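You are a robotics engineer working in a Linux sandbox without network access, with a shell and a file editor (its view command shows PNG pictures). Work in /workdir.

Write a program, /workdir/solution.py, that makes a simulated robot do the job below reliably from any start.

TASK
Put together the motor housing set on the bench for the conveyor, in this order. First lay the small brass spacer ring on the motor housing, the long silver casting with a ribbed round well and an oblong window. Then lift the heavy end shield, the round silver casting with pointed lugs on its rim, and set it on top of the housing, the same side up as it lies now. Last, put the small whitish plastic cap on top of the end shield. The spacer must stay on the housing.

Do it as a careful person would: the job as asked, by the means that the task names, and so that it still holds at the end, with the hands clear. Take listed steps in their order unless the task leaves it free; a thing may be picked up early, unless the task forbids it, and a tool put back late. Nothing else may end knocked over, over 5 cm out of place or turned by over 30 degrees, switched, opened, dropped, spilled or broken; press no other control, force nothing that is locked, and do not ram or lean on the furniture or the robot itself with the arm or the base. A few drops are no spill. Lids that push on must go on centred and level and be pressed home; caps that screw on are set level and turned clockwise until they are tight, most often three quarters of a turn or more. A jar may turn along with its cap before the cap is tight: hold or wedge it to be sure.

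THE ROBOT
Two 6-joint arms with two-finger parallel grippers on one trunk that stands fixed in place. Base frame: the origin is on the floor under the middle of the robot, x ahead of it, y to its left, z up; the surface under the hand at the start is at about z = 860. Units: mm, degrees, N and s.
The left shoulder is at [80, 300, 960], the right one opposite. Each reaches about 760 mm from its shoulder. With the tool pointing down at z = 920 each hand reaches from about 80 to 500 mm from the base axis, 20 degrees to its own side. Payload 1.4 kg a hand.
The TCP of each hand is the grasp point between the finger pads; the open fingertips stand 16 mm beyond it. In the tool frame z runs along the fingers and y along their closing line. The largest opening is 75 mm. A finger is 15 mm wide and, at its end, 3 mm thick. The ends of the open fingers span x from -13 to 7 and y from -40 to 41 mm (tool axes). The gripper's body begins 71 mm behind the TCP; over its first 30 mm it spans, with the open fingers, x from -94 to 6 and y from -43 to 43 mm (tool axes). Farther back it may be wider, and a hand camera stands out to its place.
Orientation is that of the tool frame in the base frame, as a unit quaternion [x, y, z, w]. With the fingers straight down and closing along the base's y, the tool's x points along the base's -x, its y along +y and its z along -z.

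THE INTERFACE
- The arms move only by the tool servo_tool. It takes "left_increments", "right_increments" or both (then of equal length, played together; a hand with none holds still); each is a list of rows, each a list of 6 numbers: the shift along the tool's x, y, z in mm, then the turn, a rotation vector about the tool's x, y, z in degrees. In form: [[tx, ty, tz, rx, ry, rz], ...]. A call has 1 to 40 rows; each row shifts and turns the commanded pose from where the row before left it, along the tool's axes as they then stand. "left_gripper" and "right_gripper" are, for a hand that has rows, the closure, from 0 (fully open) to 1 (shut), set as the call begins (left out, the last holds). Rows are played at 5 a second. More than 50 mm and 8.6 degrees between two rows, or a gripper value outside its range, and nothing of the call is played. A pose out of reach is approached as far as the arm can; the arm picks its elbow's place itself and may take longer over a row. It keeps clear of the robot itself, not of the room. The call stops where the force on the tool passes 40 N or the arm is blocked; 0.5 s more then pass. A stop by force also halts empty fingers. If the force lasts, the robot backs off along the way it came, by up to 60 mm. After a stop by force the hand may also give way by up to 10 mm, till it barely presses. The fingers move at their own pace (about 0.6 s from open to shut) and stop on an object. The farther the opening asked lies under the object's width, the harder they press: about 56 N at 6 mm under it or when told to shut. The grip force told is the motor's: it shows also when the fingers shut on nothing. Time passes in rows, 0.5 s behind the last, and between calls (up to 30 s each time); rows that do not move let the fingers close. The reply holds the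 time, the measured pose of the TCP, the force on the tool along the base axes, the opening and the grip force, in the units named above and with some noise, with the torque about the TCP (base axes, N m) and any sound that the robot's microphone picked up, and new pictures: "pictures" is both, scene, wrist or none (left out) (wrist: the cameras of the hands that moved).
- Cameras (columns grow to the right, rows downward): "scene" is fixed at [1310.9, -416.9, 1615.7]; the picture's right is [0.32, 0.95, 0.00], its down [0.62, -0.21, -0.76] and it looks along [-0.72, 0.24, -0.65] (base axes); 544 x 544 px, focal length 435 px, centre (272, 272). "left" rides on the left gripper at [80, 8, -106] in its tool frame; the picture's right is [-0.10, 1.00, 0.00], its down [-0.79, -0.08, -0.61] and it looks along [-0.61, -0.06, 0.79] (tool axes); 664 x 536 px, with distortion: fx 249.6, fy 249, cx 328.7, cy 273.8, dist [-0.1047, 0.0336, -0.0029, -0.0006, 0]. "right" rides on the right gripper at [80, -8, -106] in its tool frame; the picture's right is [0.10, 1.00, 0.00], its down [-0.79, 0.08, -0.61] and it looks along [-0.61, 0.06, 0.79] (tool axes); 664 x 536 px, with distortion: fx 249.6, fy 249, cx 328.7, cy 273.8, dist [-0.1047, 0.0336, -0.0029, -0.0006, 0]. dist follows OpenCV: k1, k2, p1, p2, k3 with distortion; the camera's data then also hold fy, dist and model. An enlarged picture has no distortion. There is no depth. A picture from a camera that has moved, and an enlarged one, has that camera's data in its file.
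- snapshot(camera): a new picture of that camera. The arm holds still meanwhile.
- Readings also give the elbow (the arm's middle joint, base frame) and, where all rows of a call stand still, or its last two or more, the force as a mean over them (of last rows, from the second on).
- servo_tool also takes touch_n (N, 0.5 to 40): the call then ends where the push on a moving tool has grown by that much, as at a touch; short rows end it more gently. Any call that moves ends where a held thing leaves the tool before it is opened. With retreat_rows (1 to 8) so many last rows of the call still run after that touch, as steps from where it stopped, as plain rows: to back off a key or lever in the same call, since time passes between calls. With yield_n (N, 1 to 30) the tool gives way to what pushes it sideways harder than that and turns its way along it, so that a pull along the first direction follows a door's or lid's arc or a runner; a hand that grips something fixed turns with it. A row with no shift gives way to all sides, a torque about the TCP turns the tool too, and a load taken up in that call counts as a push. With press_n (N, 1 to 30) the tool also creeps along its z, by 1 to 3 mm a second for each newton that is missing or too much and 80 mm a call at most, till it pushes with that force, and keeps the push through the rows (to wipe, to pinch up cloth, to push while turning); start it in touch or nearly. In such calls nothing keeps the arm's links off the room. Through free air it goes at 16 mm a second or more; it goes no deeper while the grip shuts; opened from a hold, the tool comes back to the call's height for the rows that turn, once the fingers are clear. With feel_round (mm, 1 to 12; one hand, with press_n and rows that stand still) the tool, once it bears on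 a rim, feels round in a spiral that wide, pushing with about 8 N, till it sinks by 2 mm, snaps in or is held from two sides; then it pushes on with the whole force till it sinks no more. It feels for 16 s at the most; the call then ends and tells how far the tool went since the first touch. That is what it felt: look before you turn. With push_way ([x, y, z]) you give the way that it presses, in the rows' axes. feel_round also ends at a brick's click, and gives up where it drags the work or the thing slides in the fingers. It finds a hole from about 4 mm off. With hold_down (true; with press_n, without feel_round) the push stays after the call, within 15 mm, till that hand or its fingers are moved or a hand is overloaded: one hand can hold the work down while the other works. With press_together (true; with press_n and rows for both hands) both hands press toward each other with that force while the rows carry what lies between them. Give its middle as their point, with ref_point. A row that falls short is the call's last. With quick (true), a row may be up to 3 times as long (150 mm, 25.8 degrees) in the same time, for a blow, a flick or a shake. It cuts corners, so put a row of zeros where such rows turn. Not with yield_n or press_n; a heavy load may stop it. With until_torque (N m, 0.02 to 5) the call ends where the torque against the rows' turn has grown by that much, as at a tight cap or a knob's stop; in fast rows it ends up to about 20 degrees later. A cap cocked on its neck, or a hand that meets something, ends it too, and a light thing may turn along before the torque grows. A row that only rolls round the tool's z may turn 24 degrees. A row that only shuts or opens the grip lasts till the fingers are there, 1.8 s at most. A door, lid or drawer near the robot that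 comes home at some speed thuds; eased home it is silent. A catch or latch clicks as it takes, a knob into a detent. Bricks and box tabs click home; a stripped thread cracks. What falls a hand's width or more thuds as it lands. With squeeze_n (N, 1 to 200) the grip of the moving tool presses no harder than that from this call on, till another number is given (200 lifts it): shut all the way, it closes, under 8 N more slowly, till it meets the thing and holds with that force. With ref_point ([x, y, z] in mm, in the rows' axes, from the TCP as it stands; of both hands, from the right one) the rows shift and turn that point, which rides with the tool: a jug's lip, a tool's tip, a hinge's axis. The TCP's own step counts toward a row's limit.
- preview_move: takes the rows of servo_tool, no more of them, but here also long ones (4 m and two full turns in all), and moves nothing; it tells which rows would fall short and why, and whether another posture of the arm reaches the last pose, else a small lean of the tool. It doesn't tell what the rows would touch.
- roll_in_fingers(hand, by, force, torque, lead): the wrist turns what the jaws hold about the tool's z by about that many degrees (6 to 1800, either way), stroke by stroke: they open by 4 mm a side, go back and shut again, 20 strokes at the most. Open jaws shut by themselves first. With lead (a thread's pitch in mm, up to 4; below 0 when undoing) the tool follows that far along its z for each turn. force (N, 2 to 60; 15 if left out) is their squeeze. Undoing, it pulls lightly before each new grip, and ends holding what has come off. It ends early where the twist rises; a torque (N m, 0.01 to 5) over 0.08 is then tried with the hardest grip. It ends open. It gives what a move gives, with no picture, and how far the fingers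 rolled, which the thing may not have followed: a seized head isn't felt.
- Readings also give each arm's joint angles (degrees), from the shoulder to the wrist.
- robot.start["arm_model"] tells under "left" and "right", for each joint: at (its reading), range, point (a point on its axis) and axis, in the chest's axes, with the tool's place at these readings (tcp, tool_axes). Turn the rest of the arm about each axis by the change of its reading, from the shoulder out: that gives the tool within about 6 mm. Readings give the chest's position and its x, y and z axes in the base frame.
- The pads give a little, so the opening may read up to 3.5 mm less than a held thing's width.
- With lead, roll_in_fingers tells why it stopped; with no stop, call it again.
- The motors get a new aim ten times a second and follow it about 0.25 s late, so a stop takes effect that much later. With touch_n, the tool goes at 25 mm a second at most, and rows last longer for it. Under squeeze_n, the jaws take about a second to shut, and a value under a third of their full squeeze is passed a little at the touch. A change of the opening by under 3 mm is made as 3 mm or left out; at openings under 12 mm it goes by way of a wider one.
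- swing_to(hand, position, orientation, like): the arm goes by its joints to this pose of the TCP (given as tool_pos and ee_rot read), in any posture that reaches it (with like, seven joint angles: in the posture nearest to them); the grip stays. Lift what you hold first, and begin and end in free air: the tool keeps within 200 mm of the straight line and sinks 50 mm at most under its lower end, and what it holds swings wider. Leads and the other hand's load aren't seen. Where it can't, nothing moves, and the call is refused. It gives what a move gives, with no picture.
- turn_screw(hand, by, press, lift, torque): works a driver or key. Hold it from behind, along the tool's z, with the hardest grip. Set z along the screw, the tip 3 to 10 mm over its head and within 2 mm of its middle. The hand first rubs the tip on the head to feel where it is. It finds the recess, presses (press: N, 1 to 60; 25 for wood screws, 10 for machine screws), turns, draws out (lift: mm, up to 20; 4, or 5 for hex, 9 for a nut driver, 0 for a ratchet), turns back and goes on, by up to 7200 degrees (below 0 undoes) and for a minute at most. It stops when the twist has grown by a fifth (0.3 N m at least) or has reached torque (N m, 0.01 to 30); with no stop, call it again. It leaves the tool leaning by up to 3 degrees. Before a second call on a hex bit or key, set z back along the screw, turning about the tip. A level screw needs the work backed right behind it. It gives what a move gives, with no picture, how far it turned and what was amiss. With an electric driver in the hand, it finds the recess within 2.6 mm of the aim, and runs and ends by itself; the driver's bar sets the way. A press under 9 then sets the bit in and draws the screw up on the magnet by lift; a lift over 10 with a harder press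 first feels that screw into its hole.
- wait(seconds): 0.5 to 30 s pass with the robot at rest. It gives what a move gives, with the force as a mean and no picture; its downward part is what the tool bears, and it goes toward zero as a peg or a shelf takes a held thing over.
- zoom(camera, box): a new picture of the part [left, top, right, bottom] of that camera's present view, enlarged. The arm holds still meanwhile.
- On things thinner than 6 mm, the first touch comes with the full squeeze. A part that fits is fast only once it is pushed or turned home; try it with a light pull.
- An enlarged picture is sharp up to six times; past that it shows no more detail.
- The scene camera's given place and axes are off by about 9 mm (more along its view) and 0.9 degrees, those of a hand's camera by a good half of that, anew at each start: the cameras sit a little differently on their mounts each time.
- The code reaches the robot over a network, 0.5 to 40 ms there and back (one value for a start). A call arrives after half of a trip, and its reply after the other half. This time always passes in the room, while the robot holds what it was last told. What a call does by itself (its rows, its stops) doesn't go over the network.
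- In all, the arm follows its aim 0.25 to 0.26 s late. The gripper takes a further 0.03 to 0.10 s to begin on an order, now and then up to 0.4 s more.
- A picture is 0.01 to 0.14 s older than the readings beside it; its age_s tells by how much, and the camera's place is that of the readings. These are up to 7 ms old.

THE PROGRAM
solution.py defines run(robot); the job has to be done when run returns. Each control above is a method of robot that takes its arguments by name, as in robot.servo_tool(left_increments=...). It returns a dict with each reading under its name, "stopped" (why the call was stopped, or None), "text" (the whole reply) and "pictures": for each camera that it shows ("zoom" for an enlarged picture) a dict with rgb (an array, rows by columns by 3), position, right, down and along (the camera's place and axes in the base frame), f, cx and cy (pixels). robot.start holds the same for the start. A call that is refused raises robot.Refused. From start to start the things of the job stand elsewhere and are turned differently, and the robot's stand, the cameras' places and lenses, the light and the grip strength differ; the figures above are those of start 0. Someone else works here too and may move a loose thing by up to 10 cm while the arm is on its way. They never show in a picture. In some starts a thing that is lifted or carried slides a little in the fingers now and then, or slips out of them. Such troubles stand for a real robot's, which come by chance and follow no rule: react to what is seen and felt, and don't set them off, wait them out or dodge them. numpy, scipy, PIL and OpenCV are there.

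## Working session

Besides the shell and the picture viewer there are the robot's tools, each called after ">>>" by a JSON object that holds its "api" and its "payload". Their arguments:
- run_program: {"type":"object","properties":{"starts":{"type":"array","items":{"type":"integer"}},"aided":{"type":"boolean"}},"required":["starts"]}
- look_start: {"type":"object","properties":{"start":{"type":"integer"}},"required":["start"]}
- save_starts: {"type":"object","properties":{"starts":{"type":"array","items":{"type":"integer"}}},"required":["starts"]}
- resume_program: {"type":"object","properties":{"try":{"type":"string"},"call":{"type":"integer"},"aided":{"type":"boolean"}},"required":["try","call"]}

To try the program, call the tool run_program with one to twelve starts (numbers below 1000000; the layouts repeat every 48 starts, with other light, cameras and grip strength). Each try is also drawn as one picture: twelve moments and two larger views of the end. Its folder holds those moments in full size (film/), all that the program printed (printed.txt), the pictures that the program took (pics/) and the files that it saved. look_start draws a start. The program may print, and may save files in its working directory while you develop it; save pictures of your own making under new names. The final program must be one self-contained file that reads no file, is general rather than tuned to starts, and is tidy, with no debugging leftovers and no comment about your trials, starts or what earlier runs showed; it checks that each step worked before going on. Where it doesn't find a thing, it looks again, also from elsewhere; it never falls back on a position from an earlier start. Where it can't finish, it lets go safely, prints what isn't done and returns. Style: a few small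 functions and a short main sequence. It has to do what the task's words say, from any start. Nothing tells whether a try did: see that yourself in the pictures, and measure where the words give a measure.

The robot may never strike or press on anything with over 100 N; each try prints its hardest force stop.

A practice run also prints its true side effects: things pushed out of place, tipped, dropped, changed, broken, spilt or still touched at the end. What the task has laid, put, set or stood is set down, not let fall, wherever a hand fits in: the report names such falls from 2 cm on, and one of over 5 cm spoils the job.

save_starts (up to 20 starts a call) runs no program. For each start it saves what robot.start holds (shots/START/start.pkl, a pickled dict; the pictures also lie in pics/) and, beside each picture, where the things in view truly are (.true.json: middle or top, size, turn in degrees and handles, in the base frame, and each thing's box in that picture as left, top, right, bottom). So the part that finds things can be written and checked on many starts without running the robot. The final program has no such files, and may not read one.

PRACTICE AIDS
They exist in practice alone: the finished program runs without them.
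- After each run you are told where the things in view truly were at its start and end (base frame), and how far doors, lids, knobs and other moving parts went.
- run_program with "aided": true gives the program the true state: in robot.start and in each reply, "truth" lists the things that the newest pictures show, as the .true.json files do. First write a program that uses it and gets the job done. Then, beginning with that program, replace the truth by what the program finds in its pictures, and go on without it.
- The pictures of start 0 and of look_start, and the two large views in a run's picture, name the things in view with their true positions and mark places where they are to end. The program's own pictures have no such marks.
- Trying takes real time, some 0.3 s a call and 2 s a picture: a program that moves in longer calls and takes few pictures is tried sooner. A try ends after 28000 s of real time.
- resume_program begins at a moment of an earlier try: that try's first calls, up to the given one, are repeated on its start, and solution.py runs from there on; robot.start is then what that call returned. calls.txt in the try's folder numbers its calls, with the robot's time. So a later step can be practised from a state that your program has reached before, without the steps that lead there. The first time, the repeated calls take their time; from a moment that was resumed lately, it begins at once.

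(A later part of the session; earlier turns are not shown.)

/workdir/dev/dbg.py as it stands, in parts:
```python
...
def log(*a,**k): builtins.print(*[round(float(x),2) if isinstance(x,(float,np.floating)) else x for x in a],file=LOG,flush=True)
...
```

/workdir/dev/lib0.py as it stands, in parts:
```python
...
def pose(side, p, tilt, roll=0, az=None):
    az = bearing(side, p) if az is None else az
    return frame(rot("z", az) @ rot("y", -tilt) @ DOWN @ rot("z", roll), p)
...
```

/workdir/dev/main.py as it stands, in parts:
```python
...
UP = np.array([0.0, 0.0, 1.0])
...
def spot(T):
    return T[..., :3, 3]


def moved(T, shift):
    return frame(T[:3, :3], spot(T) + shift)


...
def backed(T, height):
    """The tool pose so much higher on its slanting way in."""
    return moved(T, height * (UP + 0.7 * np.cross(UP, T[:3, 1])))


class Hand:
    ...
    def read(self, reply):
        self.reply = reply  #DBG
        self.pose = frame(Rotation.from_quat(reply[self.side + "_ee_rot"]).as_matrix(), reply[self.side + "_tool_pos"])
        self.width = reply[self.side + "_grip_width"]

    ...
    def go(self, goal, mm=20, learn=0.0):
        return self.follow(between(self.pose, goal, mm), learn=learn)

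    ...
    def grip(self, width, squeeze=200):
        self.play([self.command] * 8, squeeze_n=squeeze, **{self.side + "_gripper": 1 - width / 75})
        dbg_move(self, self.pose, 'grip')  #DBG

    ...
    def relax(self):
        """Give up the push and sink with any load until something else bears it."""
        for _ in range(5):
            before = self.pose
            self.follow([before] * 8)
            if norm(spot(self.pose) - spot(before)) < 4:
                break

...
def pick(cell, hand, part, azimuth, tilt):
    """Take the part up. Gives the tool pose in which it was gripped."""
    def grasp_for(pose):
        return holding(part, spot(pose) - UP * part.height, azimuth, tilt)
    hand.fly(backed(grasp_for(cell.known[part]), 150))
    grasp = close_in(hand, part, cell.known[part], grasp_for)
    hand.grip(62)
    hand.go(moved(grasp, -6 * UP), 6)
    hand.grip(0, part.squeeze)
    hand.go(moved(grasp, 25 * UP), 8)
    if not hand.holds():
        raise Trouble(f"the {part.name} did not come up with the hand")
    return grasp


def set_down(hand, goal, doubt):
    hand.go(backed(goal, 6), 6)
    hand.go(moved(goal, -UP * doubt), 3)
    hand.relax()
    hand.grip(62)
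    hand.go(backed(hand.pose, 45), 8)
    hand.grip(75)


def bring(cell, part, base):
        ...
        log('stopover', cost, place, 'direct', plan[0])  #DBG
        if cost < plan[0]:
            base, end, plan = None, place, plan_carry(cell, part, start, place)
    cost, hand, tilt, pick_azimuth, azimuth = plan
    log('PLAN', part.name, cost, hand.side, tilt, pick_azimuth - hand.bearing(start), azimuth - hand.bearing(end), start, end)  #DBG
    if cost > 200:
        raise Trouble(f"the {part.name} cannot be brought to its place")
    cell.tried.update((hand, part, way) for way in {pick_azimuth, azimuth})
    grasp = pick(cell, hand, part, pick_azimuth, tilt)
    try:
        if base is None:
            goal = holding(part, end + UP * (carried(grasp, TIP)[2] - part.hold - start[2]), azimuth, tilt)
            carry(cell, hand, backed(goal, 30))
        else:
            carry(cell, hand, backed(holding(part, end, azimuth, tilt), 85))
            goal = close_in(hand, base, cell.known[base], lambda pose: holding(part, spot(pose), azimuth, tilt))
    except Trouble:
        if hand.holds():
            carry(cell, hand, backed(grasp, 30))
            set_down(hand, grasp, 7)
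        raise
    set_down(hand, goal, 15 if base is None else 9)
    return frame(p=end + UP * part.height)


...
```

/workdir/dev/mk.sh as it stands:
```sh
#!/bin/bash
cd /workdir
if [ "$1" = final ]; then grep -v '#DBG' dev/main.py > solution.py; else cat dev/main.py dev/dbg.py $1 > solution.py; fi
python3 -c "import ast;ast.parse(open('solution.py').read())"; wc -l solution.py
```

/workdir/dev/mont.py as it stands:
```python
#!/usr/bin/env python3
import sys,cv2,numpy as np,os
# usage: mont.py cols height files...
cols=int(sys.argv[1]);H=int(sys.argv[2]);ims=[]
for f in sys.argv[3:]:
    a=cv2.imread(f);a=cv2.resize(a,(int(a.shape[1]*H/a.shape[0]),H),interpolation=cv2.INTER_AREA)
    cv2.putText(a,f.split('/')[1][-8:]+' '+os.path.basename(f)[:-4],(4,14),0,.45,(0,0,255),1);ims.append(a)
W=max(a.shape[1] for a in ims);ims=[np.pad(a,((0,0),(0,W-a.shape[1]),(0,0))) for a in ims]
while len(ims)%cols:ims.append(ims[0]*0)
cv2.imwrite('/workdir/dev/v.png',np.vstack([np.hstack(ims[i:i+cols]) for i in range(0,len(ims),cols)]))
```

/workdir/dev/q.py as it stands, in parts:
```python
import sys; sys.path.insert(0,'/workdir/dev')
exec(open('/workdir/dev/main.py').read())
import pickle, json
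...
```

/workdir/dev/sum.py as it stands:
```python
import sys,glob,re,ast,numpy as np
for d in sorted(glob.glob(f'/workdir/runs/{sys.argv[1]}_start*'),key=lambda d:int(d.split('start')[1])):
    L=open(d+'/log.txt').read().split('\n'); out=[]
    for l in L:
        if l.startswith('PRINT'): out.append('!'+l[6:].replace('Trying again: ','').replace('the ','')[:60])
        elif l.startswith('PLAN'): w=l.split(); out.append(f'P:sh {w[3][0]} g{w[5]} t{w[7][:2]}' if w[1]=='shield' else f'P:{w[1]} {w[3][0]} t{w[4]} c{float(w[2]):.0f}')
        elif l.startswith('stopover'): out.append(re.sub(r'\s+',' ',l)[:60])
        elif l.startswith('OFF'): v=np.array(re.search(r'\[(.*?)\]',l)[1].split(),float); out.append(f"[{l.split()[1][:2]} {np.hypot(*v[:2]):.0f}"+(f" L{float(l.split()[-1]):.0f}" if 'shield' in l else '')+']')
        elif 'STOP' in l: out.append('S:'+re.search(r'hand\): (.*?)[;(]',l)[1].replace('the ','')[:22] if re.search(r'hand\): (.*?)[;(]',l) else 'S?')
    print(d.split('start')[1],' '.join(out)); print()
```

```bash
cd /workdir; python3 - <<'E'
s=open('dev/main.py').read()
def rep(a,b):
    global s
    assert s.count(a)==1,(s.count(a),a)
    s=s.replace(a,b)
rep('''            if norm(spot(self.pose) - spot(before)) < 4:
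                break''','''            if self.pose[2, 3] > before[2, 3] - 4:
                break''')
rep('''    """Take the part up. Gives the tool pose in which it was gripped."""''','''    """Take the part up. Gives the planned grasp and how much lower the fingers closed."""''')
rep('''    hand.grip(0, part.squeeze)
''','''    hand.grip(0, part.squeeze)
    sunk = grasp[2, 3] - hand.pose[2, 3]
''')
rep('''did not come up with the hand")
    return grasp
''','''did not come up with the hand")
    return grasp, sunk
''')
rep('''def set_down(hand, goal, doubt):
    hand.go(backed(goal, 6), 6)
    hand.go(moved(goal, -UP * doubt), 3)
    hand.relax()
''','''def set_down(hand, goal, depth):
    hand.go(backed(goal, 6), 6)
    hand.go(moved(goal, -UP * depth), 3)
''')
rep("    grasp = pick(cell,","    grasp, sunk = pick(cell,")
rep("set_down(hand, goal, 15 if base is None else 9)","set_down(hand, goal, sunk + (12 if base is None else 7))")
rep("set_down(hand, grasp, 7)","set_down(hand, grasp, sunk + 5)")
open('dev/main.py','w').write(s)
E
awk '/PLAN cap/{n++} n>=2' runs/036_start2/log.txt | cut -c1-200 | sed 's/rot \[[^]]*\] ff \[[^]]*\]//; s/dq \[[^]]*\]//' | grep -v "w 7[45]" | head -24; ls runs/036_start2/pics/*.png | tail -42 | xargs -n1 basename | tr '\n' ' '; grep -n "stopped" runs/036_start2/calls.txt | head; sed -n 255,275p runs/036_start2/calls.txt | cut -c1-150
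```

```text
PLAN cap 21.2 right 44 -7.45 1.11 [447.1 121.7 860. ] [ 594.1 -117.3  986. ]
 LOC 54 cap from [297. -16. 986.] at [446.1 113.3 872.7] d [-1.1 -8.4 -7.3] lean 2.36 yaw -0.02 score 0.85 hub 0.85 [0.85, 0.45, 0.12, 0.1, 0.11]
 LOC 55 cap from [320.  -2. 935.] at [447.9 113.6 875.8] d [1.8 0.3 3. ] lean 2.6 yaw -0.01 score 0.66 hub 0.66 [0.66, 0.44, 0.2, 0.12, 0.09]
  t=327.2 r grip goal [426.5  95.2 907. ] err [0. 0. 0.]  lag 3  F [0.5, 0.6, 0.3] w 61.5 g 0.1 
  t=329.2 r  goal [440.9 107.7 873.1] err [-0.  -0.4  1.5]  lag 5  F [-3.9, -5.3, -0.3] w 61.5 g 0.1 
  t=333.1 r grip goal [443.3 109.  875.3] err [0. 0. 0.]  lag 6  F [-2.9, -3.4, 0.1] w 37.2 g 14.6 
  t=335.0 r  goal [440.9 107.7 904.1] err [ 0.5 -0.7 -1.2]  lag 8  F [-0.3, -1.0, -2.3] w 36.6 g 9.0 
VIA [441.4 107.  902.9] [ 441.4   57.  1038. ] [ 529.6 -140.8 1094.4] 224.65
  t=337.7 r  goal [ 441.4   57.  1038. ] err [-0.2  2.1 -1.3]  lag 0  F [-2.8, -2.3, -1.6] w 21.1 g 0.1 STOP stopped in row 8 (right hand): the hel
PRINT Trying again: the part did not stay in the hand.
  t=339.9 r  goal [ 441.2   59.1 1036.7] err [ 1.3 -0.8  0. ]  lag 6  F [4.0, 3.0, 0.2] w 0.0 g 10.9 
 LOC 56 end shield from [1287. -369. 1564.] at [ 581.1 -112.6  975.2] d [-12.9   4.7 -10.8] lean 0.62 yaw 29.95 score 0.67 hub 0.76 [0.72, 0.18, 0.12, 0.1, 0.17, 0.72, 0.15]
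 LOC 57 cap from [1287. -369. 1564.] at [310.9 162.6 722.5] d [-136.2   40.9 -157.5] lean 14.51 yaw 0.09 score 0.23 hub 0.23 [0.23, 0.17, 0.21, 0.19, 0.15]
 LOC 58 cap from [1287. -369. 1564.] at [ 513.6   29.7 1025.3] d [ 113.6 -240.3  145.3] lean 12.61 yaw 0.46 score 0.07 hub 0.07 [0.07, 0.06, 0.05, 0.05, 0.06]
 LOC 59 cap from [1287. -369. 1564.] at [777.5 252.7 879.7] d [127.5 -17.3  -0.3] lean 5.03 yaw 0.09 score 0.18 hub 0.18 [0.15, 0.12, 0.18, 0.14, 0.11]
 LOC 60 cap from [1287. -369. 1564.] at [ 487.2  -98.6 1010.5] d [  87.2 -118.6  130.5] lean 8.63 yaw 0.29 score 0.21 hub 0.21 [0.21, 0.18, 0.17, 0.17, 0.21]
 LOC 61 cap from [1287. -369. 1564.] at [417.1 524.6 950.7] d [17.1  4.6 70.7] lean 15.94 yaw 0.56 score 0.13 hub 0.13 [0.11, 0.11, 0.13, 0.12, 0.12]
 LOC 62 cap from [1287. -369. 1564.] at [596.4 -62.3 807.5] d [-53.6 -82.3 -72.5] lean 4.16 yaw 0.02 score 0.31 hub 0.31 [0.22, 0.31, 0.15, 0.18, 0.21]
 LOC 63 cap from [1287. -369. 1564.] at [464.8 712.2 703.5] d [-185.2  192.2 -176.5] lean 15.28 yaw -1.03 score 0.22 hub 0.22 [0.21, 0.22, 0.21, 0.18, 0.17]
 LOC 64 cap from [1287. -369. 1564.] at [ 117.6 -117.8  675.9] d [-282.4  112.2 -204.1] lean 27.29 yaw -2.76 score 0.25 hub 0.25 [0.23, 0.23, 0.25, 0.22, 0.24]
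 LOC 65 cap from [1287. -369. 1564.] at [ 698.3 -154.5  936.8] d [48.3 75.5 56.8] lean 11.05 yaw -0.1 score 0.25 hub 0.25 [0.21, 0.24, 0.25, 0.24, 0.24]
 LOC 66 cap from [1287. -369. 1564.] at [ 247.5 -421.   863.8] d [-152.5   59.   -16.2] lean 18.02 yaw 0.93 score 0.11 hub 0.11 [0.11, 0.11, 0.06, 0.06, 0.06]
 LOC 67 cap from [1287. -369. 1564.] at [ 742.9 -560.1  969.8] d [ 92.9 -80.1  89.8] lean 21.58 yaw -1.19 score 0.47 hub 0.47 [0.35, 0.47, 0.13, 0.12, 0.12]
 LOC 68 cap from [ 182.  257. 1157.] at [418.1  87.6 891.4] d [-29.1 -34.2  11.4] lean 11.33 yaw 0.58 score 0.09 hub 0.09 [0.01, 0.09, 0.05, -0.0, 0.07]
266_zoom.png 269_left.png 271_zoom.png 274_scene.png 279_right.png 281_zoom.png 287_right.png 289_zoom.png 304_zoom.png 305_zoom.png 306_zoom.png 307_zoom.png 308_zoom.png 309_zoom.png 310_zoom.png 311_zoom.png 312_zoom.png 313_zoom.png 314_zoom.png 315_zoom.png 318_left.png 320_zoom.png 325_left.png 327_zoom.png 331_left.png 333_zoom.png 337_left.png 339_zoom.png 344_left.png 346_zoom.png 350_left.png 352_zoom.png 357_left.png 359_zoom.png 363_right.png 365_zoom.png 369_right.png 371_zoom.png 376_right.png 378_zoom.png 382_right.png 384_zoom.png 255 322.5 s wait
256 322.5 s zoom
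257 323.4 s servo_tool
258 324.2 s servo_tool
259 324.9 s servo_tool
260 327.2 s servo_tool
261 329.2 s servo_tool
262 333.1 s servo_tool
263 335.0 s servo_tool
264 337.7 s servo_tool
265 339.9 s servo_tool
266 342.4 s servo_tool
267 344.4 s servo_tool
268 349.1 s servo_tool
269 349.1 s zoom
270 350.0 s zoom
271 350.2 s zoom
272 350.6 s zoom
273 350.9 s zoom
274 351.3 s zoom
275 351.6 s zoom
```

```bash
cd /workdir; P=runs/036_start2/pics; python3 dev/mont.py 3 400 $P/281_zoom.png $P/289_zoom.png $P/266_zoom.png $P/318_left.png $P/320_zoom.png $P/339_zoom.png $P/305_zoom.png $P/308_zoom.png $P/314_zoom.png
```

```text
(no output)
```

View /workdir/dev/v.png

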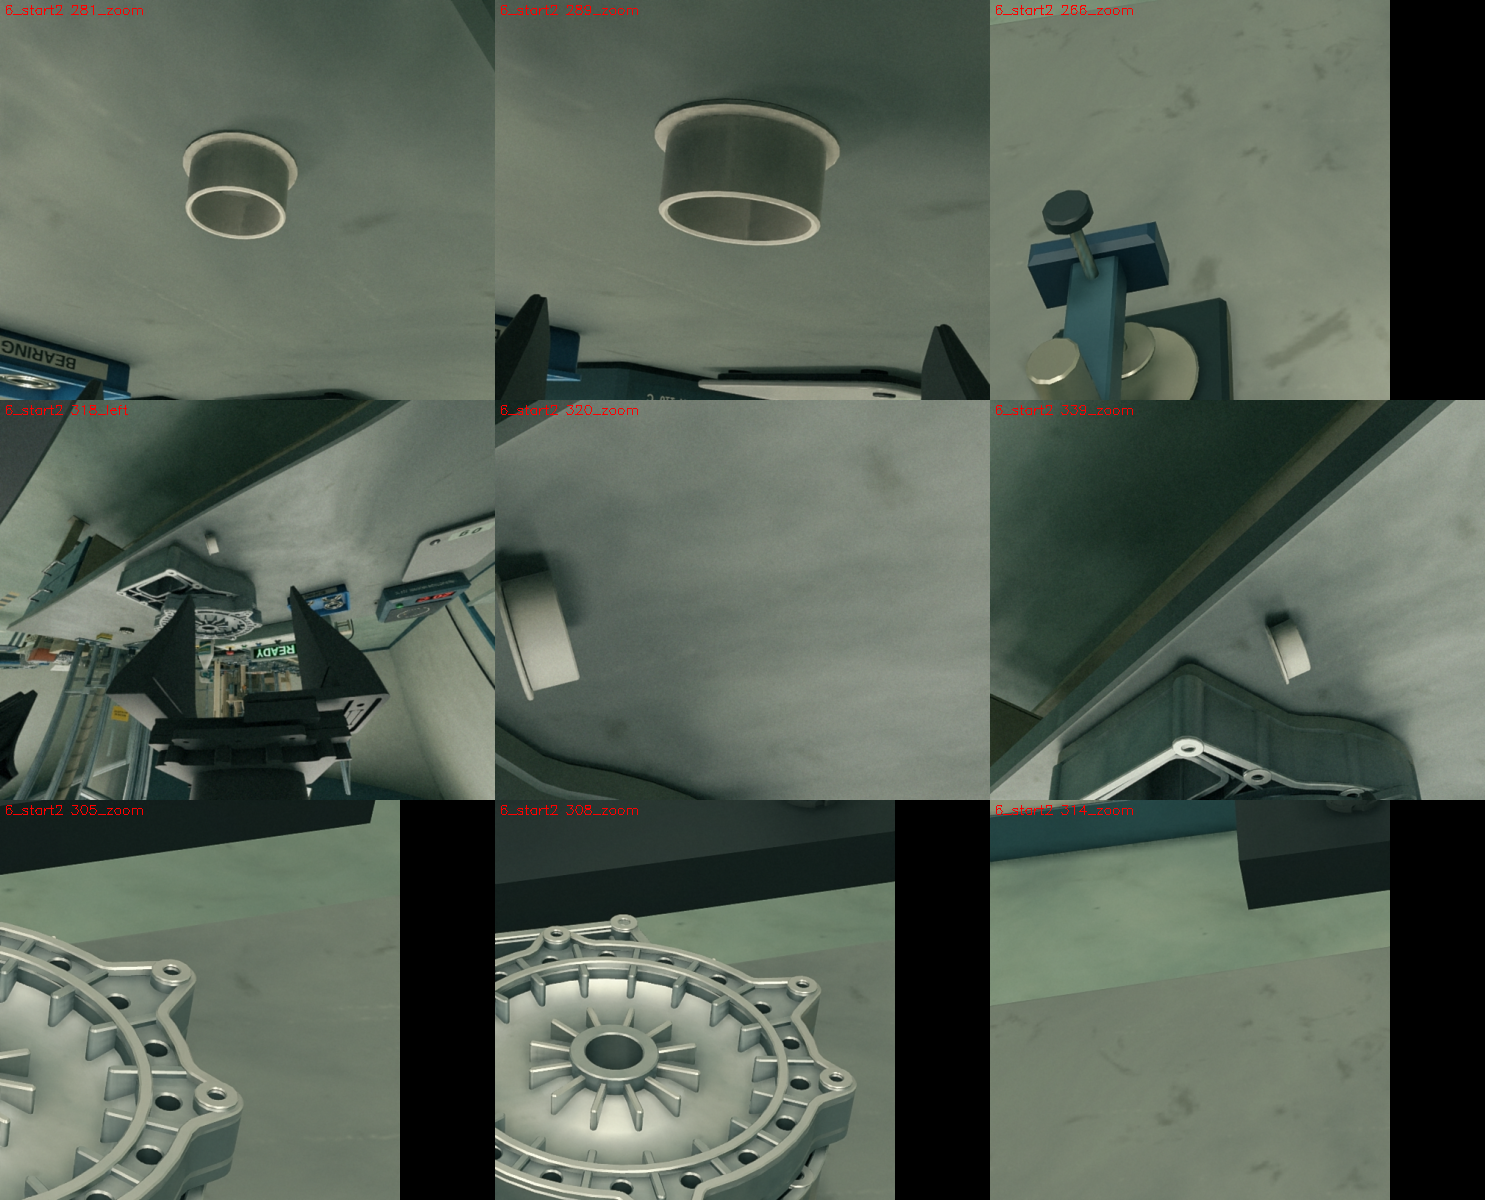

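```bash
cd /workdir; dev/mk.sh
```

```text
914 solution.py
```

>>> {"api": "run_program", "payload": {"starts": [23,24,25,26,27,28,29,30,31,32,33,34], "aided": true}}

```text
start 23: the program ran to its end; ended at 535 s after 293 calls; force stops 0; side effects: none; picture: runs/038_start23/film.png
truly, at the start (base frame, mm): twelve millimetre brass spacer middle [357.0, 266.0, 866.0], turned 6.0 degrees; motor housing middle [685.0, 119.0, 899.0], turned -177.0 degrees; end shield middle [459.0, -261.0, 884.0], turned 176.0 degrees; blanking cap middle [598.0, 331.0, 870.0], turned -100.0 degrees; steel pinion middle [640.0, -500.0, 871.0], turned -90.0 degrees
truly, at the end (base frame, mm): motor housing middle [685.0, 119.0, 899.0], turned -177.0 degrees; end shield middle [634.0, 107.0, 962.0], turned 174.0 degrees; blanking cap middle [598.0, 331.0, 870.0], turned -100.0 degrees
truly, parts that move: index button slides from 0 (shut) to 4 (open) mm: -0 at the start, -0 to -0 on the way, -0 at the end; line switch turns from -45 (shut) to 45 (open) degrees: 0 at the start, 0 to 0 on the way, 0 at the end; gauge plunger slides from 0 (shut) to 35 (open) mm: -0 at the start, -0 to -0 on the way, -0 at the end; press button slides from 0 (shut) to 4 (open) mm: -0 at the start, -0 to -0 on the way, -0 at the end; end zone switch turns from -45 (shut) to 45 (open) degrees: 0 at the start, 0 to 0 on the way, 0 at the end
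Trying again: the cap is not where it was.
Trying again: the cap is not where it was.
Trying again: the cap is not where it was.
Trying again: the cap is not where it was.
Trying again: the cap is not where it was.
Trying again: the cap is not where it was.
Trying again: the cap is not where it was.
Trying again: the cap is not where it was.
Trying again: the cap is not where it was.
Not done: the cap on the end shield (the cap would not stay on the end shield).

start 24: the program ran to its end; ended at 273 s after 187 calls; force stops 0; side effects: none; picture: runs/038_start24/film.png
truly, at the start (base frame, mm): twelve millimetre brass spacer middle [371.0, 431.0, 866.0], turned -95.0 degrees; motor housing middle [723.0, 121.0, 899.0], turned -176.0 degrees; end shield middle [491.0, -221.0, 884.0], turned -97.0 degrees; blanking cap middle [602.0, 497.0, 870.0], turned 125.0 degrees; steel pinion middle [640.0, -500.0, 871.0], turned -90.0 degrees; ball bearing middle [778.0, 382.0, 872.0], turned -70.0 degrees; upper bench drawer middle [489.0, -703.0, 713.0], slid to 0.0 (shut 0.0, open 380.0); ball bearing middle [778.0, 477.0, 872.0], turned -90.0 degrees; bearing tray middle [820.0, 429.0, 877.0], turned -90.0 degrees
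truly, at the end (base frame, mm): motor housing middle [723.0, 121.0, 899.0], turned -176.0 degrees; end shield middle [678.0, 116.0, 962.0], turned -138.0 degrees; blanking cap middle [672.0, 123.0, 996.0], turned 84.0 degrees
truly, parts that move: upper bench drawer slides from 0 (shut) to 380 (open) mm: 0 at the start, 0 to 0 on the way, 0 at the end; kitchen scale tare button slides from 0 (shut) to 2 (open) mm: -0 at the start, -0 to -0 on the way, -0 at the end; index button slides from 0 (shut) to 4 (open) mm: -0 at the start, -0 to -0 on the way, -0 at the end; line switch turns from -45 (shut) to 45 (open) degrees: 0 at the start, 0 to 0 on the way, 0 at the end; gauge plunger slides from 0 (shut) to 35 (open) mm: -0 at the start, -0 to -0 on the way, -0 at the end; press button slides from 0 (shut) to 4 (open) mm: -0 at the start, -0 to -0 on the way, -0 at the end; end zone switch turns from -45 (shut) to 45 (open) degrees: 0 at the start, 0 to 0 on the way, 0 at the end; emergency stop slides from 0 (shut) to 8 (open) mm: 0 at the start, 0 to 0 on the way, 0 at the end
Done.

start 25: the program ran to its end; ended at 285 s after 220 calls; force stops 0; side effects: none; picture: runs/038_start25/film.png
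truly, at the start (base frame, mm): twelve millimetre brass spacer middle [558.0, 94.0, 866.0], turned 118.0 degrees; motor housing middle [583.0, -109.0, 899.0], turned -176.0 degrees; end shield middle [578.0, -499.0, 884.0], turned -112.0 degrees; blanking cap middle [570.0, 170.0, 870.0], turned 167.0 degrees; kitchen scale tare button middle [604.0, 445.0, 879.0], slid to -0.0 (shut 0.0, open 2.0); kitchen scale middle [690.0, 500.0, 869.0], turned -90.0 degrees; ball bearing middle [778.0, 217.0, 872.0], turned -90.0 degrees; ball bearing middle [778.0, 122.0, 872.0], turned -70.0 degrees; bearing tray middle [820.0, 169.0, 877.0], turned -90.0 degrees
truly, at the end (base frame, mm): motor housing middle [583.0, -109.0, 899.0], turned -176.0 degrees; end shield middle [541.0, -118.0, 962.0], turned -106.0 degrees; blanking cap middle [533.0, -116.0, 996.0], turned 137.0 degrees
truly, parts that move: kitchen scale tare button slides from 0 (shut) to 2 (open) mm: -0 at the start, -0 to -0 on the way, -0 at the end; heater start button slides from 0 (shut) to 4 (open) mm: -0 at the start, -0 to -0 on the way, -0 at the end; mains switch turns from -45 (shut) to 45 (open) degrees: 45 at the start, 45 to 45 on the way, 45 at the end; end zone switch turns from -45 (shut) to 45 (open) degrees: 0 at the start, 0 to 0 on the way, 0 at the end; gauge plunger slides from 0 (shut) to 35 (open) mm: -0 at the start, -0 to -0 on the way, -0 at the end; emergency stop slides from 0 (shut) to 8 (open) mm: 0 at the start, 0 to 0 on the way, 0 at the end; press button slides from 0 (shut) to 4 (open) mm: -0 at the start, -0 to -0 on the way, -0 at the end
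Trying again: the spacer did not come up with the hand.
Done.

start 26: the program ran to its end; ended at 328 s after 212 calls; force stops 0; side effects: none; picture: runs/038_start26/film.png
truly, at the start (base frame, mm): twelve millimetre brass spacer middle [525.0, 302.0, 866.0], turned -136.0 degrees; motor housing middle [522.0, -58.0, 899.0], turned -5.0 degrees; end shield middle [616.0, -400.0, 884.0], turned -96.0 degrees; blanking cap middle [716.0, 194.0, 870.0], turned -41.0 degrees; kitchen scale middle [740.0, 550.0, 869.0], turned -90.0 degrees
truly, at the end (base frame, mm): motor housing middle [522.0, -58.0, 899.0], turned -5.0 degrees; end shield middle [572.0, -64.0, 962.0], turned -109.0 degrees; blanking cap middle [569.0, -64.0, 996.0], turned -67.0 degrees
truly, parts that move: kitchen scale tare button slides from 0 (shut) to 2 (open) mm: -0 at the start, -0 to -0 on the way, -0 at the end; heater start button slides from 0 (shut) to 4 (open) mm: -0 at the start, -0 to -0 on the way, -0 at the end; gauge plunger slides from 0 (shut) to 35 (open) mm: -0 at the start, -0 to -0 on the way, -0 at the end; mains switch turns from -45 (shut) to 45 (open) degrees: 45 at the start, 45 to 45 on the way, 45 at the end; end zone switch turns from -45 (shut) to 45 (open) degrees: 0 at the start, 0 to 0 on the way, 0 at the end
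Trying again: the end shield did not follow the hand.
Done.

start 27: the program ran to its end; ended at 405 s after 311 calls; force stops 0; side effects: none; picture: runs/038_start27/film.png
truly, at the start (base frame, mm): twelve millimetre brass spacer middle [556.0, 247.0, 866.0], turned -45.0 degrees; motor housing middle [696.0, -66.0, 899.0], turned -175.0 degrees; end shield middle [523.0, -444.0, 884.0], turned 9.0 degrees; blanking cap middle [652.0, 263.0, 870.0], turned 76.0 degrees; kitchen scale tare button middle [654.0, 495.0, 879.0], slid to -0.0 (shut 0.0, open 2.0); kitchen scale middle [740.0, 550.0, 869.0], turned -90.0 degrees; ball bearing middle [828.0, 283.0, 872.0], turned -90.0 degrees; ball bearing middle [828.0, 188.0, 872.0], turned -70.0 degrees
truly, at the end (base frame, mm): motor housing middle [696.0, -66.0, 899.0], turned -175.0 degrees; end shield middle [650.0, -75.0, 962.0], turned 10.0 degrees; blanking cap middle [651.0, -77.0, 996.0], turned 47.0 degrees
truly, parts that move: kitchen scale tare button slides from 0 (shut) to 2 (open) mm: -0 at the start, -0 to -0 on the way, -0 at the end; line switch turns from -45 (shut) to 45 (open) degrees: 0 at the start, 0 to 0 on the way, 0 at the end; gauge plunger slides from 0 (shut) to 35 (open) mm: -0 at the start, -0 to -0 on the way, -0 at the end; heater start button slides from 0 (shut) to 4 (open) mm: -0 at the start, -0 to -0 on the way, -0 at the end
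Trying again: the spacer is not where it was.
Trying again: the spacer cannot be brought to its place.
Trying again: the spacer cannot be brought to its place.
Not done: the cap on the end shield (the end shield was not found).

start 28: the program ran to its end; ended at 305 s after 214 calls; force stops 0; side effects: none; picture: runs/038_start28/film.png
truly, at the start (base frame, mm): twelve millimetre brass spacer middle [441.0, 278.0, 866.0], turned 148.0 degrees; motor housing middle [492.0, 77.0, 899.0], turned -3.0 degrees; end shield middle [521.0, -310.0, 884.0], turned 178.0 degrees; blanking cap middle [674.0, 322.0, 870.0], turned -150.0 degrees; kitchen scale middle [740.0, 550.0, 869.0], turned -90.0 degrees
truly, at the end (base frame, mm): motor housing middle [492.0, 77.0, 899.0], turned -3.0 degrees; end shield middle [533.0, 66.0, 962.0], turned 142.0 degrees; blanking cap middle [534.0, 70.0, 996.0], turned 171.0 degrees
truly, parts that move: kitchen scale tare button slides from 0 (shut) to 2 (open) mm: -0 at the start, -0 to -0 on the way, -0 at the end; gauge plunger slides from 0 (shut) to 35 (open) mm: -0 at the start, -0 to -0 on the way, -0 at the end; heater start button slides from 0 (shut) to 4 (open) mm: -0 at the start, -0 to -0 on the way, -0 at the end
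Trying again: the cap is not where it was.
Done.

start 29: the program ran to its end; ended at 222 s after 165 calls; force stops 0; side effects: none; picture: runs/038_start29/film.png
truly, at the start (base frame, mm): twelve millimetre brass spacer middle [363.0, -14.0, 866.0], turned 39.0 degrees; motor housing middle [626.0, -137.0, 899.0], turned -1.0 degrees; end shield middle [524.0, -494.0, 884.0], turned -90.0 degrees; blanking cap middle [635.0, 111.0, 870.0], turned -61.0 degrees; kitchen scale tare button middle [604.0, 545.0, 879.0], slid to -0.0 (shut 0.0, open 2.0); ball bearing middle [778.0, 184.0, 872.0], turned -90.0 degrees; kitchen scale middle [690.0, 600.0, 869.0], turned -90.0 degrees; ball bearing middle [778.0, 89.0, 872.0], turned -70.0 degrees
truly, at the end (base frame, mm): motor housing middle [626.0, -136.0, 899.0], turned -1.0 degrees; end shield middle [674.0, -146.0, 962.0], turned -82.0 degrees; blanking cap middle [668.0, -146.0, 996.0], turned -81.0 degrees
truly, parts that move: kitchen scale tare button slides from 0 (shut) to 2 (open) mm: -0 at the start, -0 to -0 on the way, -0 at the end; gauge plunger slides from 0 (shut) to 35 (open) mm: -0 at the start, -0 to -0 on the way, -0 at the end; index button slides from 0 (shut) to 4 (open) mm: -0 at the start, -0 to -0 on the way, -0 at the end; press button slides from 0 (shut) to 4 (open) mm: -0 at the start, -0 to -0 on the way, -0 at the end; line switch turns from -45 (shut) to 45 (open) degrees: 0 at the start, 0 to 0 on the way, 0 at the end; emergency stop slides from 0 (shut) to 8 (open) mm: 0 at the start, 0 to 0 on the way, 0 at the end; end zone switch turns from -45 (shut) to 45 (open) degrees: 0 at the start, 0 to 0 on the way, 0 at the end; mains switch turns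 from -45 (shut) to 45 (open) degrees: 45 at the start, 45 to 45 on the way, 45 at the end
Done.

start 30: the program ran to its end; ended at 349 s after 269 calls; force stops 1, the hardest at 40 N; side effects: none; picture: runs/038_start30/film.png
truly, at the start (base frame, mm): twelve millimetre brass spacer middle [502.0, 374.0, 866.0], turned 104.0 degrees; motor housing middle [597.0, 95.0, 899.0], turned 2.0 degrees; end shield middle [445.0, -325.0, 884.0], turned -170.0 degrees; blanking cap middle [629.0, 369.0, 870.0], turned 115.0 degrees; kitchen scale tare button middle [604.0, 545.0, 879.0], slid to -0.0 (shut 0.0, open 2.0)
truly, at the end (base frame, mm): twelve millimetre brass spacer middle [633.0, 107.0, 923.0], turned 23.0 degrees; motor housing middle [597.0, 96.0, 899.0], turned 2.0 degrees; end shield middle [638.0, 91.0, 962.0], turned -116.0 degrees; blanking cap middle [635.0, 99.0, 996.0], turned 84.0 degrees
truly, parts that move: kitchen scale tare button slides from 0 (shut) to 2 (open) mm: -0 at the start, -0 to -0 on the way, -0 at the end; heater start button slides from 0 (shut) to 4 (open) mm: -0 at the start, -0 to -0 on the way, -0 at the end; end zone switch turns from -45 (shut) to 45 (open) degrees: 0 at the start, 0 to 0 on the way, 0 at the end; mains switch turns from -45 (shut) to 45 (open) degrees: 45 at the start, 45 to 45 on the way, 45 at the end; line switch turns from -45 (shut) to 45 (open) degrees: 0 at the start, 0 to 0 on the way, 0 at the end; gauge plunger slides from 0 (shut) to 35 (open) mm: -0 at the start, -0 to -0 on the way, -0 at the end; index button slides from 0 (shut) to 4 (open) mm: -0 at the start, -0 to -0 on the way, -0 at the end; press button slides from 0 (shut) to 4 (open) mm: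 -0 at the start, -0 to -0 on the way, -0 at the end
Trying again: the spacer is not where it was.
Trying again: the spacer did not come up with the hand.
Trying again: the cap is not where it was.
Done.

start 31: the program ran to its end; ended at 258 s after 185 calls; force stops 0; side effects: none; picture: runs/038_start31/film.png
truly, at the start (base frame, mm): twelve millimetre brass spacer middle [438.0, 129.0, 866.0], turned -71.0 degrees; motor housing middle [629.0, -99.0, 899.0], turned -175.0 degrees; end shield middle [566.0, -482.0, 884.0], turned 15.0 degrees; blanking cap middle [658.0, 246.0, 870.0], turned 171.0 degrees; kitchen scale middle [740.0, 550.0, 869.0], turned -90.0 degrees; ball bearing middle [828.0, 240.0, 872.0], turned -90.0 degrees
truly, at the end (base frame, mm): motor housing middle [629.0, -94.0, 899.0], turned -176.0 degrees; end shield middle [578.0, -98.0, 962.0], turned 21.0 degrees; blanking cap middle [581.0, -98.0, 996.0], turned 128.0 degrees
truly, parts that move: gauge plunger slides from 0 (shut) to 35 (open) mm: -0 at the start, -0 to -0 on the way, -0 at the end; kitchen scale tare button slides from 0 (shut) to 2 (open) mm: -0 at the start, -0 to -0 on the way, -0 at the end; heater start button slides from 0 (shut) to 4 (open) mm: -0 at the start, -0 to -0 on the way, -0 at the end
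Done.

start 32: the program ran to its end; ended at 288 s after 180 calls; force stops 0; side effects: none; picture: runs/038_start32/film.png
truly, at the start (base frame, mm): twelve millimetre brass spacer middle [496.0, 169.0, 866.0], turned -63.0 degrees; motor housing middle [439.0, -70.0, 899.0], turned 0.0 degrees; end shield middle [488.0, -476.0, 884.0], turned -108.0 degrees; blanking cap middle [571.0, 225.0, 870.0], turned 55.0 degrees; ball bearing middle [710.0, 278.0, 872.0], turned -90.0 degrees; ball bearing middle [710.0, 183.0, 872.0], turned -70.0 degrees; kitchen scale middle [690.0, 500.0, 869.0], turned -90.0 degrees; bearing tray middle [752.0, 230.0, 877.0], turned -90.0 degrees; ball bearing middle [793.0, 278.0, 872.0], turned -50.0 degrees
truly, at the end (base frame, mm): motor housing middle [439.0, -70.0, 899.0], turned 0.0 degrees; end shield middle [488.0, -78.0, 962.0], turned -110.0 degrees; blanking cap middle [480.0, -77.0, 996.0], turned 24.0 degrees
truly, parts that move: kitchen scale tare button slides from 0 (shut) to 2 (open) mm: -0 at the start, -0 to -0 on the way, -0 at the end; heater start button slides from 0 (shut) to 4 (open) mm: -0 at the start, -0 to -0 on the way, -0 at the end; gauge plunger slides from 0 (shut) to 35 (open) mm: -0 at the start, -0 to -0 on the way, -0 at the end
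Done.

start 33: the program ran to its end; ended at 219 s after 159 calls; force stops 0; side effects: none; picture: runs/038_start33/film.png
truly, at the start (base frame, mm): twelve millimetre brass spacer middle [460.0, 251.0, 866.0], turned -37.0 degrees; motor housing middle [581.0, 6.0, 899.0], turned 14.0 degrees; end shield middle [667.0, -371.0, 884.0], turned -88.0 degrees; blanking cap middle [748.0, 233.0, 870.0], turned 2.0 degrees
truly, at the end (base frame, mm): motor housing middle [581.0, 6.0, 899.0], turned 14.0 degrees; end shield middle [626.0, 16.0, 962.0], turned -89.0 degrees; blanking cap middle [624.0, 14.0, 996.0], turned -19.0 degrees
truly, parts that move: gauge plunger slides from 0 (shut) to 35 (open) mm: -0 at the start, -0 to -0 on the way, -0 at the end; kitchen scale tare button slides from 0 (shut) to 2 (open) mm: -0 at the start, -0 to -0 on the way, -0 at the end; end zone switch turns from -45 (shut) to 45 (open) degrees: 0 at the start, 0 to 0 on the way, 0 at the end; mains switch turns from -45 (shut) to 45 (open) degrees: 45 at the start, 45 to 45 on the way, 45 at the end; line switch turns from -45 (shut) to 45 (open) degrees: 0 at the start, 0 to 0 on the way, 0 at the end; heater start button slides from 0 (shut) to 4 (open) mm: -0 at the start, -0 to -0 on the way, -0 at the end
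Done.

start 34: the program ran to its end; ended at 317 s after 216 calls; force stops 0; side effects: none; picture: runs/038_start34/film.png
truly, at the start (base frame, mm): twelve millimetre brass spacer middle [456.0, 251.0, 866.0], turned 67.0 degrees; motor housing middle [551.0, -20.0, 899.0], turned 0.0 degrees; end shield middle [519.0, -376.0, 884.0], turned -100.0 degrees; blanking cap middle [607.0, 259.0, 870.0], turned -137.0 degrees; kitchen scale tare button middle [604.0, 495.0, 879.0], slid to -0.0 (shut 0.0, open 2.0); kitchen scale middle [690.0, 550.0, 869.0], turned -90.0 degrees; ball bearing middle [822.0, 328.0, 872.0], turned -90.0 degrees; ball bearing middle [822.0, 233.0, 872.0], turned -70.0 degrees
truly, at the end (base frame, mm): motor housing middle [551.0, -20.0, 899.0], turned 0.0 degrees; end shield middle [602.0, -24.0, 962.0], turned -108.0 degrees; blanking cap middle [595.0, -20.0, 996.0], turned -167.0 degrees
truly, parts that move: kitchen scale tare button slides from 0 (shut) to 2 (open) mm: -0 at the start, -0 to -0 on the way, -0 at the end; gauge plunger slides from 0 (shut) to 35 (open) mm: -0 at the start, -0 to -0 on the way, -0 at the end; heater start button slides from 0 (shut) to 4 (open) mm: -0 at the start, -0 to -0 on the way, -0 at the end
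Done.
```

```bash
cd /workdir; python3 dev/sum.py 038 | cut -c1-700; cat > dev/lg.sh <<'E'
#!/bin/bash
# lg.sh run_startN pattern k nlines
awk -v k=$3 "/$2/{n++} n>=k" /workdir/runs/$1/log.txt | sed 's/rot \[[^]]*\] ff \[[^]]*\]//; s/dq \[[^]]*\]//; s/  */ /g' | cut -c1-${5:-190} | head -${4:-30}
E
chmod +x dev/lg.sh; dev/lg.sh 038_start23 "PLAN cap" 1 26
```

```text
23 [sp 320] P:spacer l t44 c44 [sp 2] [sh 410 L1] P:sh r g238 t52 [sh 250 L18] P:sh l g56 t52 [sh 18 L0] P:sh l g56 t44 [sh 9 L1] [ca 601] stopover 51.86 [390. 60. 860.] direct inf P:cap r t44 c18 !cap is not where it was. [ca 601] stopover 53.53 [420. -60. 860.] direct inf P:cap r t44 c19 !cap is not where it was. [ca 601] stopover 53.53 [420. -30. 860.] direct inf P:cap r t44 c19 !cap is not where it was. [ca 601] stopover 56.79 [ 450. -120. 860.] direct inf P:cap r t48 c23 !cap is not where it was. [ca 601] stopover 58.46 [390. 60. 860.] direct inf P:cap r t48 c24 !cap is not where it was. [ca 601] stopover 58.52 [ 450. -120. 860.] direct inf P:cap r t44 c24 !cap is not where it was. [ca 

24 [sp 444] stopover 123.89 [420. 120. 860.] direct 120.95 P:spacer l t48 c121 [sp 2] [sh 380 L1] P:sh l g182 t52 [sh 244 L20] P:sh l g0 t52 [sh 15 L1] P:sh l g238 t48 [sh 2 L1] [ca 387] P:cap l t56 c64 [ca 5] !Done.

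25 [sp 204] P:spacer l t44 c56 !spacer did not come up with hand. [sp 192] P:spacer l t44 c110 [sp 9] [sh 379 L0] P:sh r g182 t36 [sh 252 L19] P:sh r g0 t36 [sh 19 L0] P:sh r g238 t40 [sh 5 L0] [ca 284] P:cap l t52 c50 [ca 4] !Done.

26 [sp 370] P:spacer l t44 c41 [sp 6] [sh 340 L1] P:sh r g182 t36 S:held thing left tool !end shield did not follow hand. [sh 283 L18] P:sh r g0 t36 [sh 20 L1] P:sh r g238 t44 [sh 5 L1] [ca 298] P:cap l t52 c44 [ca 2] !Done.

27 [sp 327] stopover 84.86 [540. 150. 860.] direct inf P:spacer l t24 c10 !spacer is not where it was. [sp 326] stopover inf None direct inf P:spacer l t24 cinf !spacer cannot be brought to its place. [sp 326] stopover inf None direct inf P:spacer l t24 cinf !spacer cannot be brought to its place. [sp 326] stopover 88.83 [540. 150. 860.] direct inf P:spacer l t24 c14 [sp 251] P:spacer r t44 c69 [sp 7] [sh 396 L1] P:sh r g56 t36 [sh 254 L18] P:sh r g238 t44 [sh 20 L1] P:sh r g238 t48 [sh 10 L1] [ca 338] stopover 72.53 [540. 180. 860.] direct inf P:cap l t40 c16 [ca 282] P:cap r t56 c57 !Not done: cap on end shield (end shield was not found).

28 [sp 224] P:spacer l t32 c14 [sp 9] [sh 381 L1] P:sh r g293 t28 [sh 251 L23] P:sh r g112 t36 [sh 17 L0] P:sh l g293 t40 [sh 3 L1] [ca 284] P:cap l t44 c18 !cap is not where it was. [ca 321] P:cap l t44 c19 [ca 3] !Done.

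29 [sp 327] P:spacer r t44 c38 [sp 5] [sh 380 L0] P:sh r g182 t28 [sh 254 L19] P:sh r g0 t48 [sh 8 L0] [ca 257] P:cap r t56 c72 [ca 2] !Done.

30 [sp 310] P:spacer l t40 c33 !spacer is not where it was. [sp 368] P:spacer l t40 c35 S:force on tool passed i !spacer did not come up with hand. [sp 367] P:spacer l t40 c38 [sp 10] [sh 455 L1] P:sh r g238 t32 [sh 281 L18] P:sh r g56 t52 [sh 44 L1] P:sh l g0 t48 [sh 8 L1] [ca 279] P:cap l t48 c27 !cap is not where it was. [ca 279] P:cap l t48 c33 [ca 6] !Done.

31 [sp 272] P:spacer r t36 c14 [sp 9] [sh 382 L1] P:sh r g56 t36 [sh 258 L18] P:sh r g238 t36 [sh 15 L1] P:sh r g112 t40 [sh 7 L1] [ca 359] P:cap l t56 c68 [ca 5] !Done.

32 [sp 232] P:spacer l t36 c14 [sp 7] [sh 399 L1] P:sh r g182 t28 [sh 248 L18] P:sh r g0 t32 [sh 22 L1] P:sh r g238 t40 [sh 7 L1] [ca 305] P:cap l t48 c19 [ca 4] !Done.

33 [sp 281] P:spacer l t44 c51 [sp 4] [sh 385 L1] P:sh r g182 t48 [sh 248 L19] P:sh r g0 t48 [sh 2 L0] [ca 245] P:cap l t56 c65 [ca 3] !Done.

34 [sp 298] P:spacer l t44 c37 [sp 4] [sh 362 L1] P:sh r g182 t32 [sh 251 L19] P:sh r g0 t36 [sh 11 L1] P:sh r g238 t44 [sh 6 L1] [ca 289] P:cap l t52 c37 [ca 5] !Done.

PLAN cap 17.6 right 44 -0.24 2.51 [ 646. -510.6 860. ] [390. 60. 860.]
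 t=240.3 r goal [ 541.6 -472.6 1038.4] err [6.6 0.7 5.7] lag 7 F [5.1, -2.5, 4.6] w 75.1 g 0.2 
 t=241.9 r goal [ 584.4 -488.1 973.4] err [-1.3 0. -0.4] lag 4 F [6.7, -1.6, 2.5] w 75.1 g 0.0 
 LOC 35 cap from [ 463. -451. 999.] at [ 636. -513.6 911.6] d [-10. -3.1 31.6] lean 5.59 yaw 0.04 score 0.49 hub 0.49 [0.29, 0.49, 0.3, 0.27, 0.18]
PRINT Trying again: the cap is not where it was.
 t=245.9 r goal [ 526.4 -467.9 1060. ] err [-1.1 1.1 -1.3] lag 8 F [3.1, -1.3, -1.3] w 75.1 g 0.1 
 t=248.3 r goal [ 295.1 -300. 1166.8] err [-3.4 0.9 -2.6] lag 4 F [0.4, -0.9, -0.9] w 75.1 g 0.2 
 LOC 36 end shield from [1169. -237. 1622.] at [627.1 96. 975.8] d [ -8.6 5.3 -10.2] lean 0.48 yaw 174.6 score 0.75 hub 0.81 [0.8, 0.19, 0.24, 0.2, 0.04, 0.8, 0.19]
 LOC 37 cap from [1169. -237. 1622.] at [ 659.5 -503.5 899.3] d [13.5 7. 19.3] lean 2.54 yaw -0.05 score 0.56 hub 0.56 [0.56, 0.26, 0.18, 0.2, 0.19]
OFF cap [ 10.2 -601.4 -106. ]
 TRUTH [('cap', [598.0, 331.0, 870.0], -100.0, 0), ('shield', [634.0, 107.0, 962.0], 174.0, 0), ('housing', [685.0, 119.0, 899.0], -177.0, 0)]
 t=253.8 r goal [ 320.7 -88.8 1107.4] err [ 1.1 0.4 -4.9] lag 4 F [2.0, 1.0, 1.8] w 75.1 g 0.1 
 t=259.1 r goal [ 295.1 -300. 1166.8] err [-0.5 -2.4 2. ] lag 5 F [1.9, -2.1, 3.6] w 75.1 g 0.2 
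stopover 53.53 [420. -60. 860.] direct inf
PLAN cap 19.27 right 44 -10.22 -3.69 [ 645.9 -510.7 860. ] [420. -60. 860.]
 t=275.7 r goal [ 549.7 -455.1 1038.4] err [ 0.9 -0.1 3.6] lag 5 F [-8.1, 1.3, -5.0] w 75.1 g 0.0 
 t=277.2 r goal [ 589.1 -477.9 973.4] err [0.3 0.6 0. ] lag 4 F [-10.7, 3.4, -2.8] w 75.1 g 0.0 
 LOC 38 cap from [ 476. -420. 1001.] at [ 662.1 -521.8 898.1] d [ 16.2 -11.2 18.1] lean 10.3 yaw 0.22 score 0.38 hub 0.38 [0.28, 0.38, 0.26, 0.24, 0.17]
PRINT Trying again: the cap is not where it was.
 t=281.3 r goal [ 537.5 -447.8 1060. ] err [ 1.5 1.5 -3.3] lag 10 F [1.0, -0.4, -1.5] w 75.1 g 0.0 
 t=283.7 r goal [ 295.1 -300. 1166.8] err [-0.2 1.3 -1.5] lag 6 F [-0.4, -2.1, -2.3] w 75.1 g 0.0 
 LOC 39 end shield from [1169. -237. 1622.] at [627.1 96. 975.8] d [ -8.6 5.3 -10.2] lean 0.48 yaw 174.59 score 0.74 hub 0.81 [0.8, 0.19, 0.14, 0.14, 0.18, 0.8, 0.19]
 LOC 40 cap from [1169. -237. 1622.] at [ 660.9 -502.8 901.3] d [15. 7.9 21.3] lean 2.3 yaw -0.02 score 0.56 hub 0.56 [0.56, 0.26, 0.18, 0.2, 0.32]
OFF cap [ 10.1 -601.4 -106. ]
 TRUTH [('cap', [598.0, 331.0, 870.0], -100.0, 0), ('shield', [634.0, 107.0, 962.0], 174.0, 0), ('housing', [685.0, 119.0, 899.0], -177.0, 0)]
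 t=289.1 r goal [ 320.7 -88.8 1107.4] err [ 0. -1.9 -5.8] lag 5 F [-2.5, -2.4, -3.3] w 75.1 g 0.0 
```

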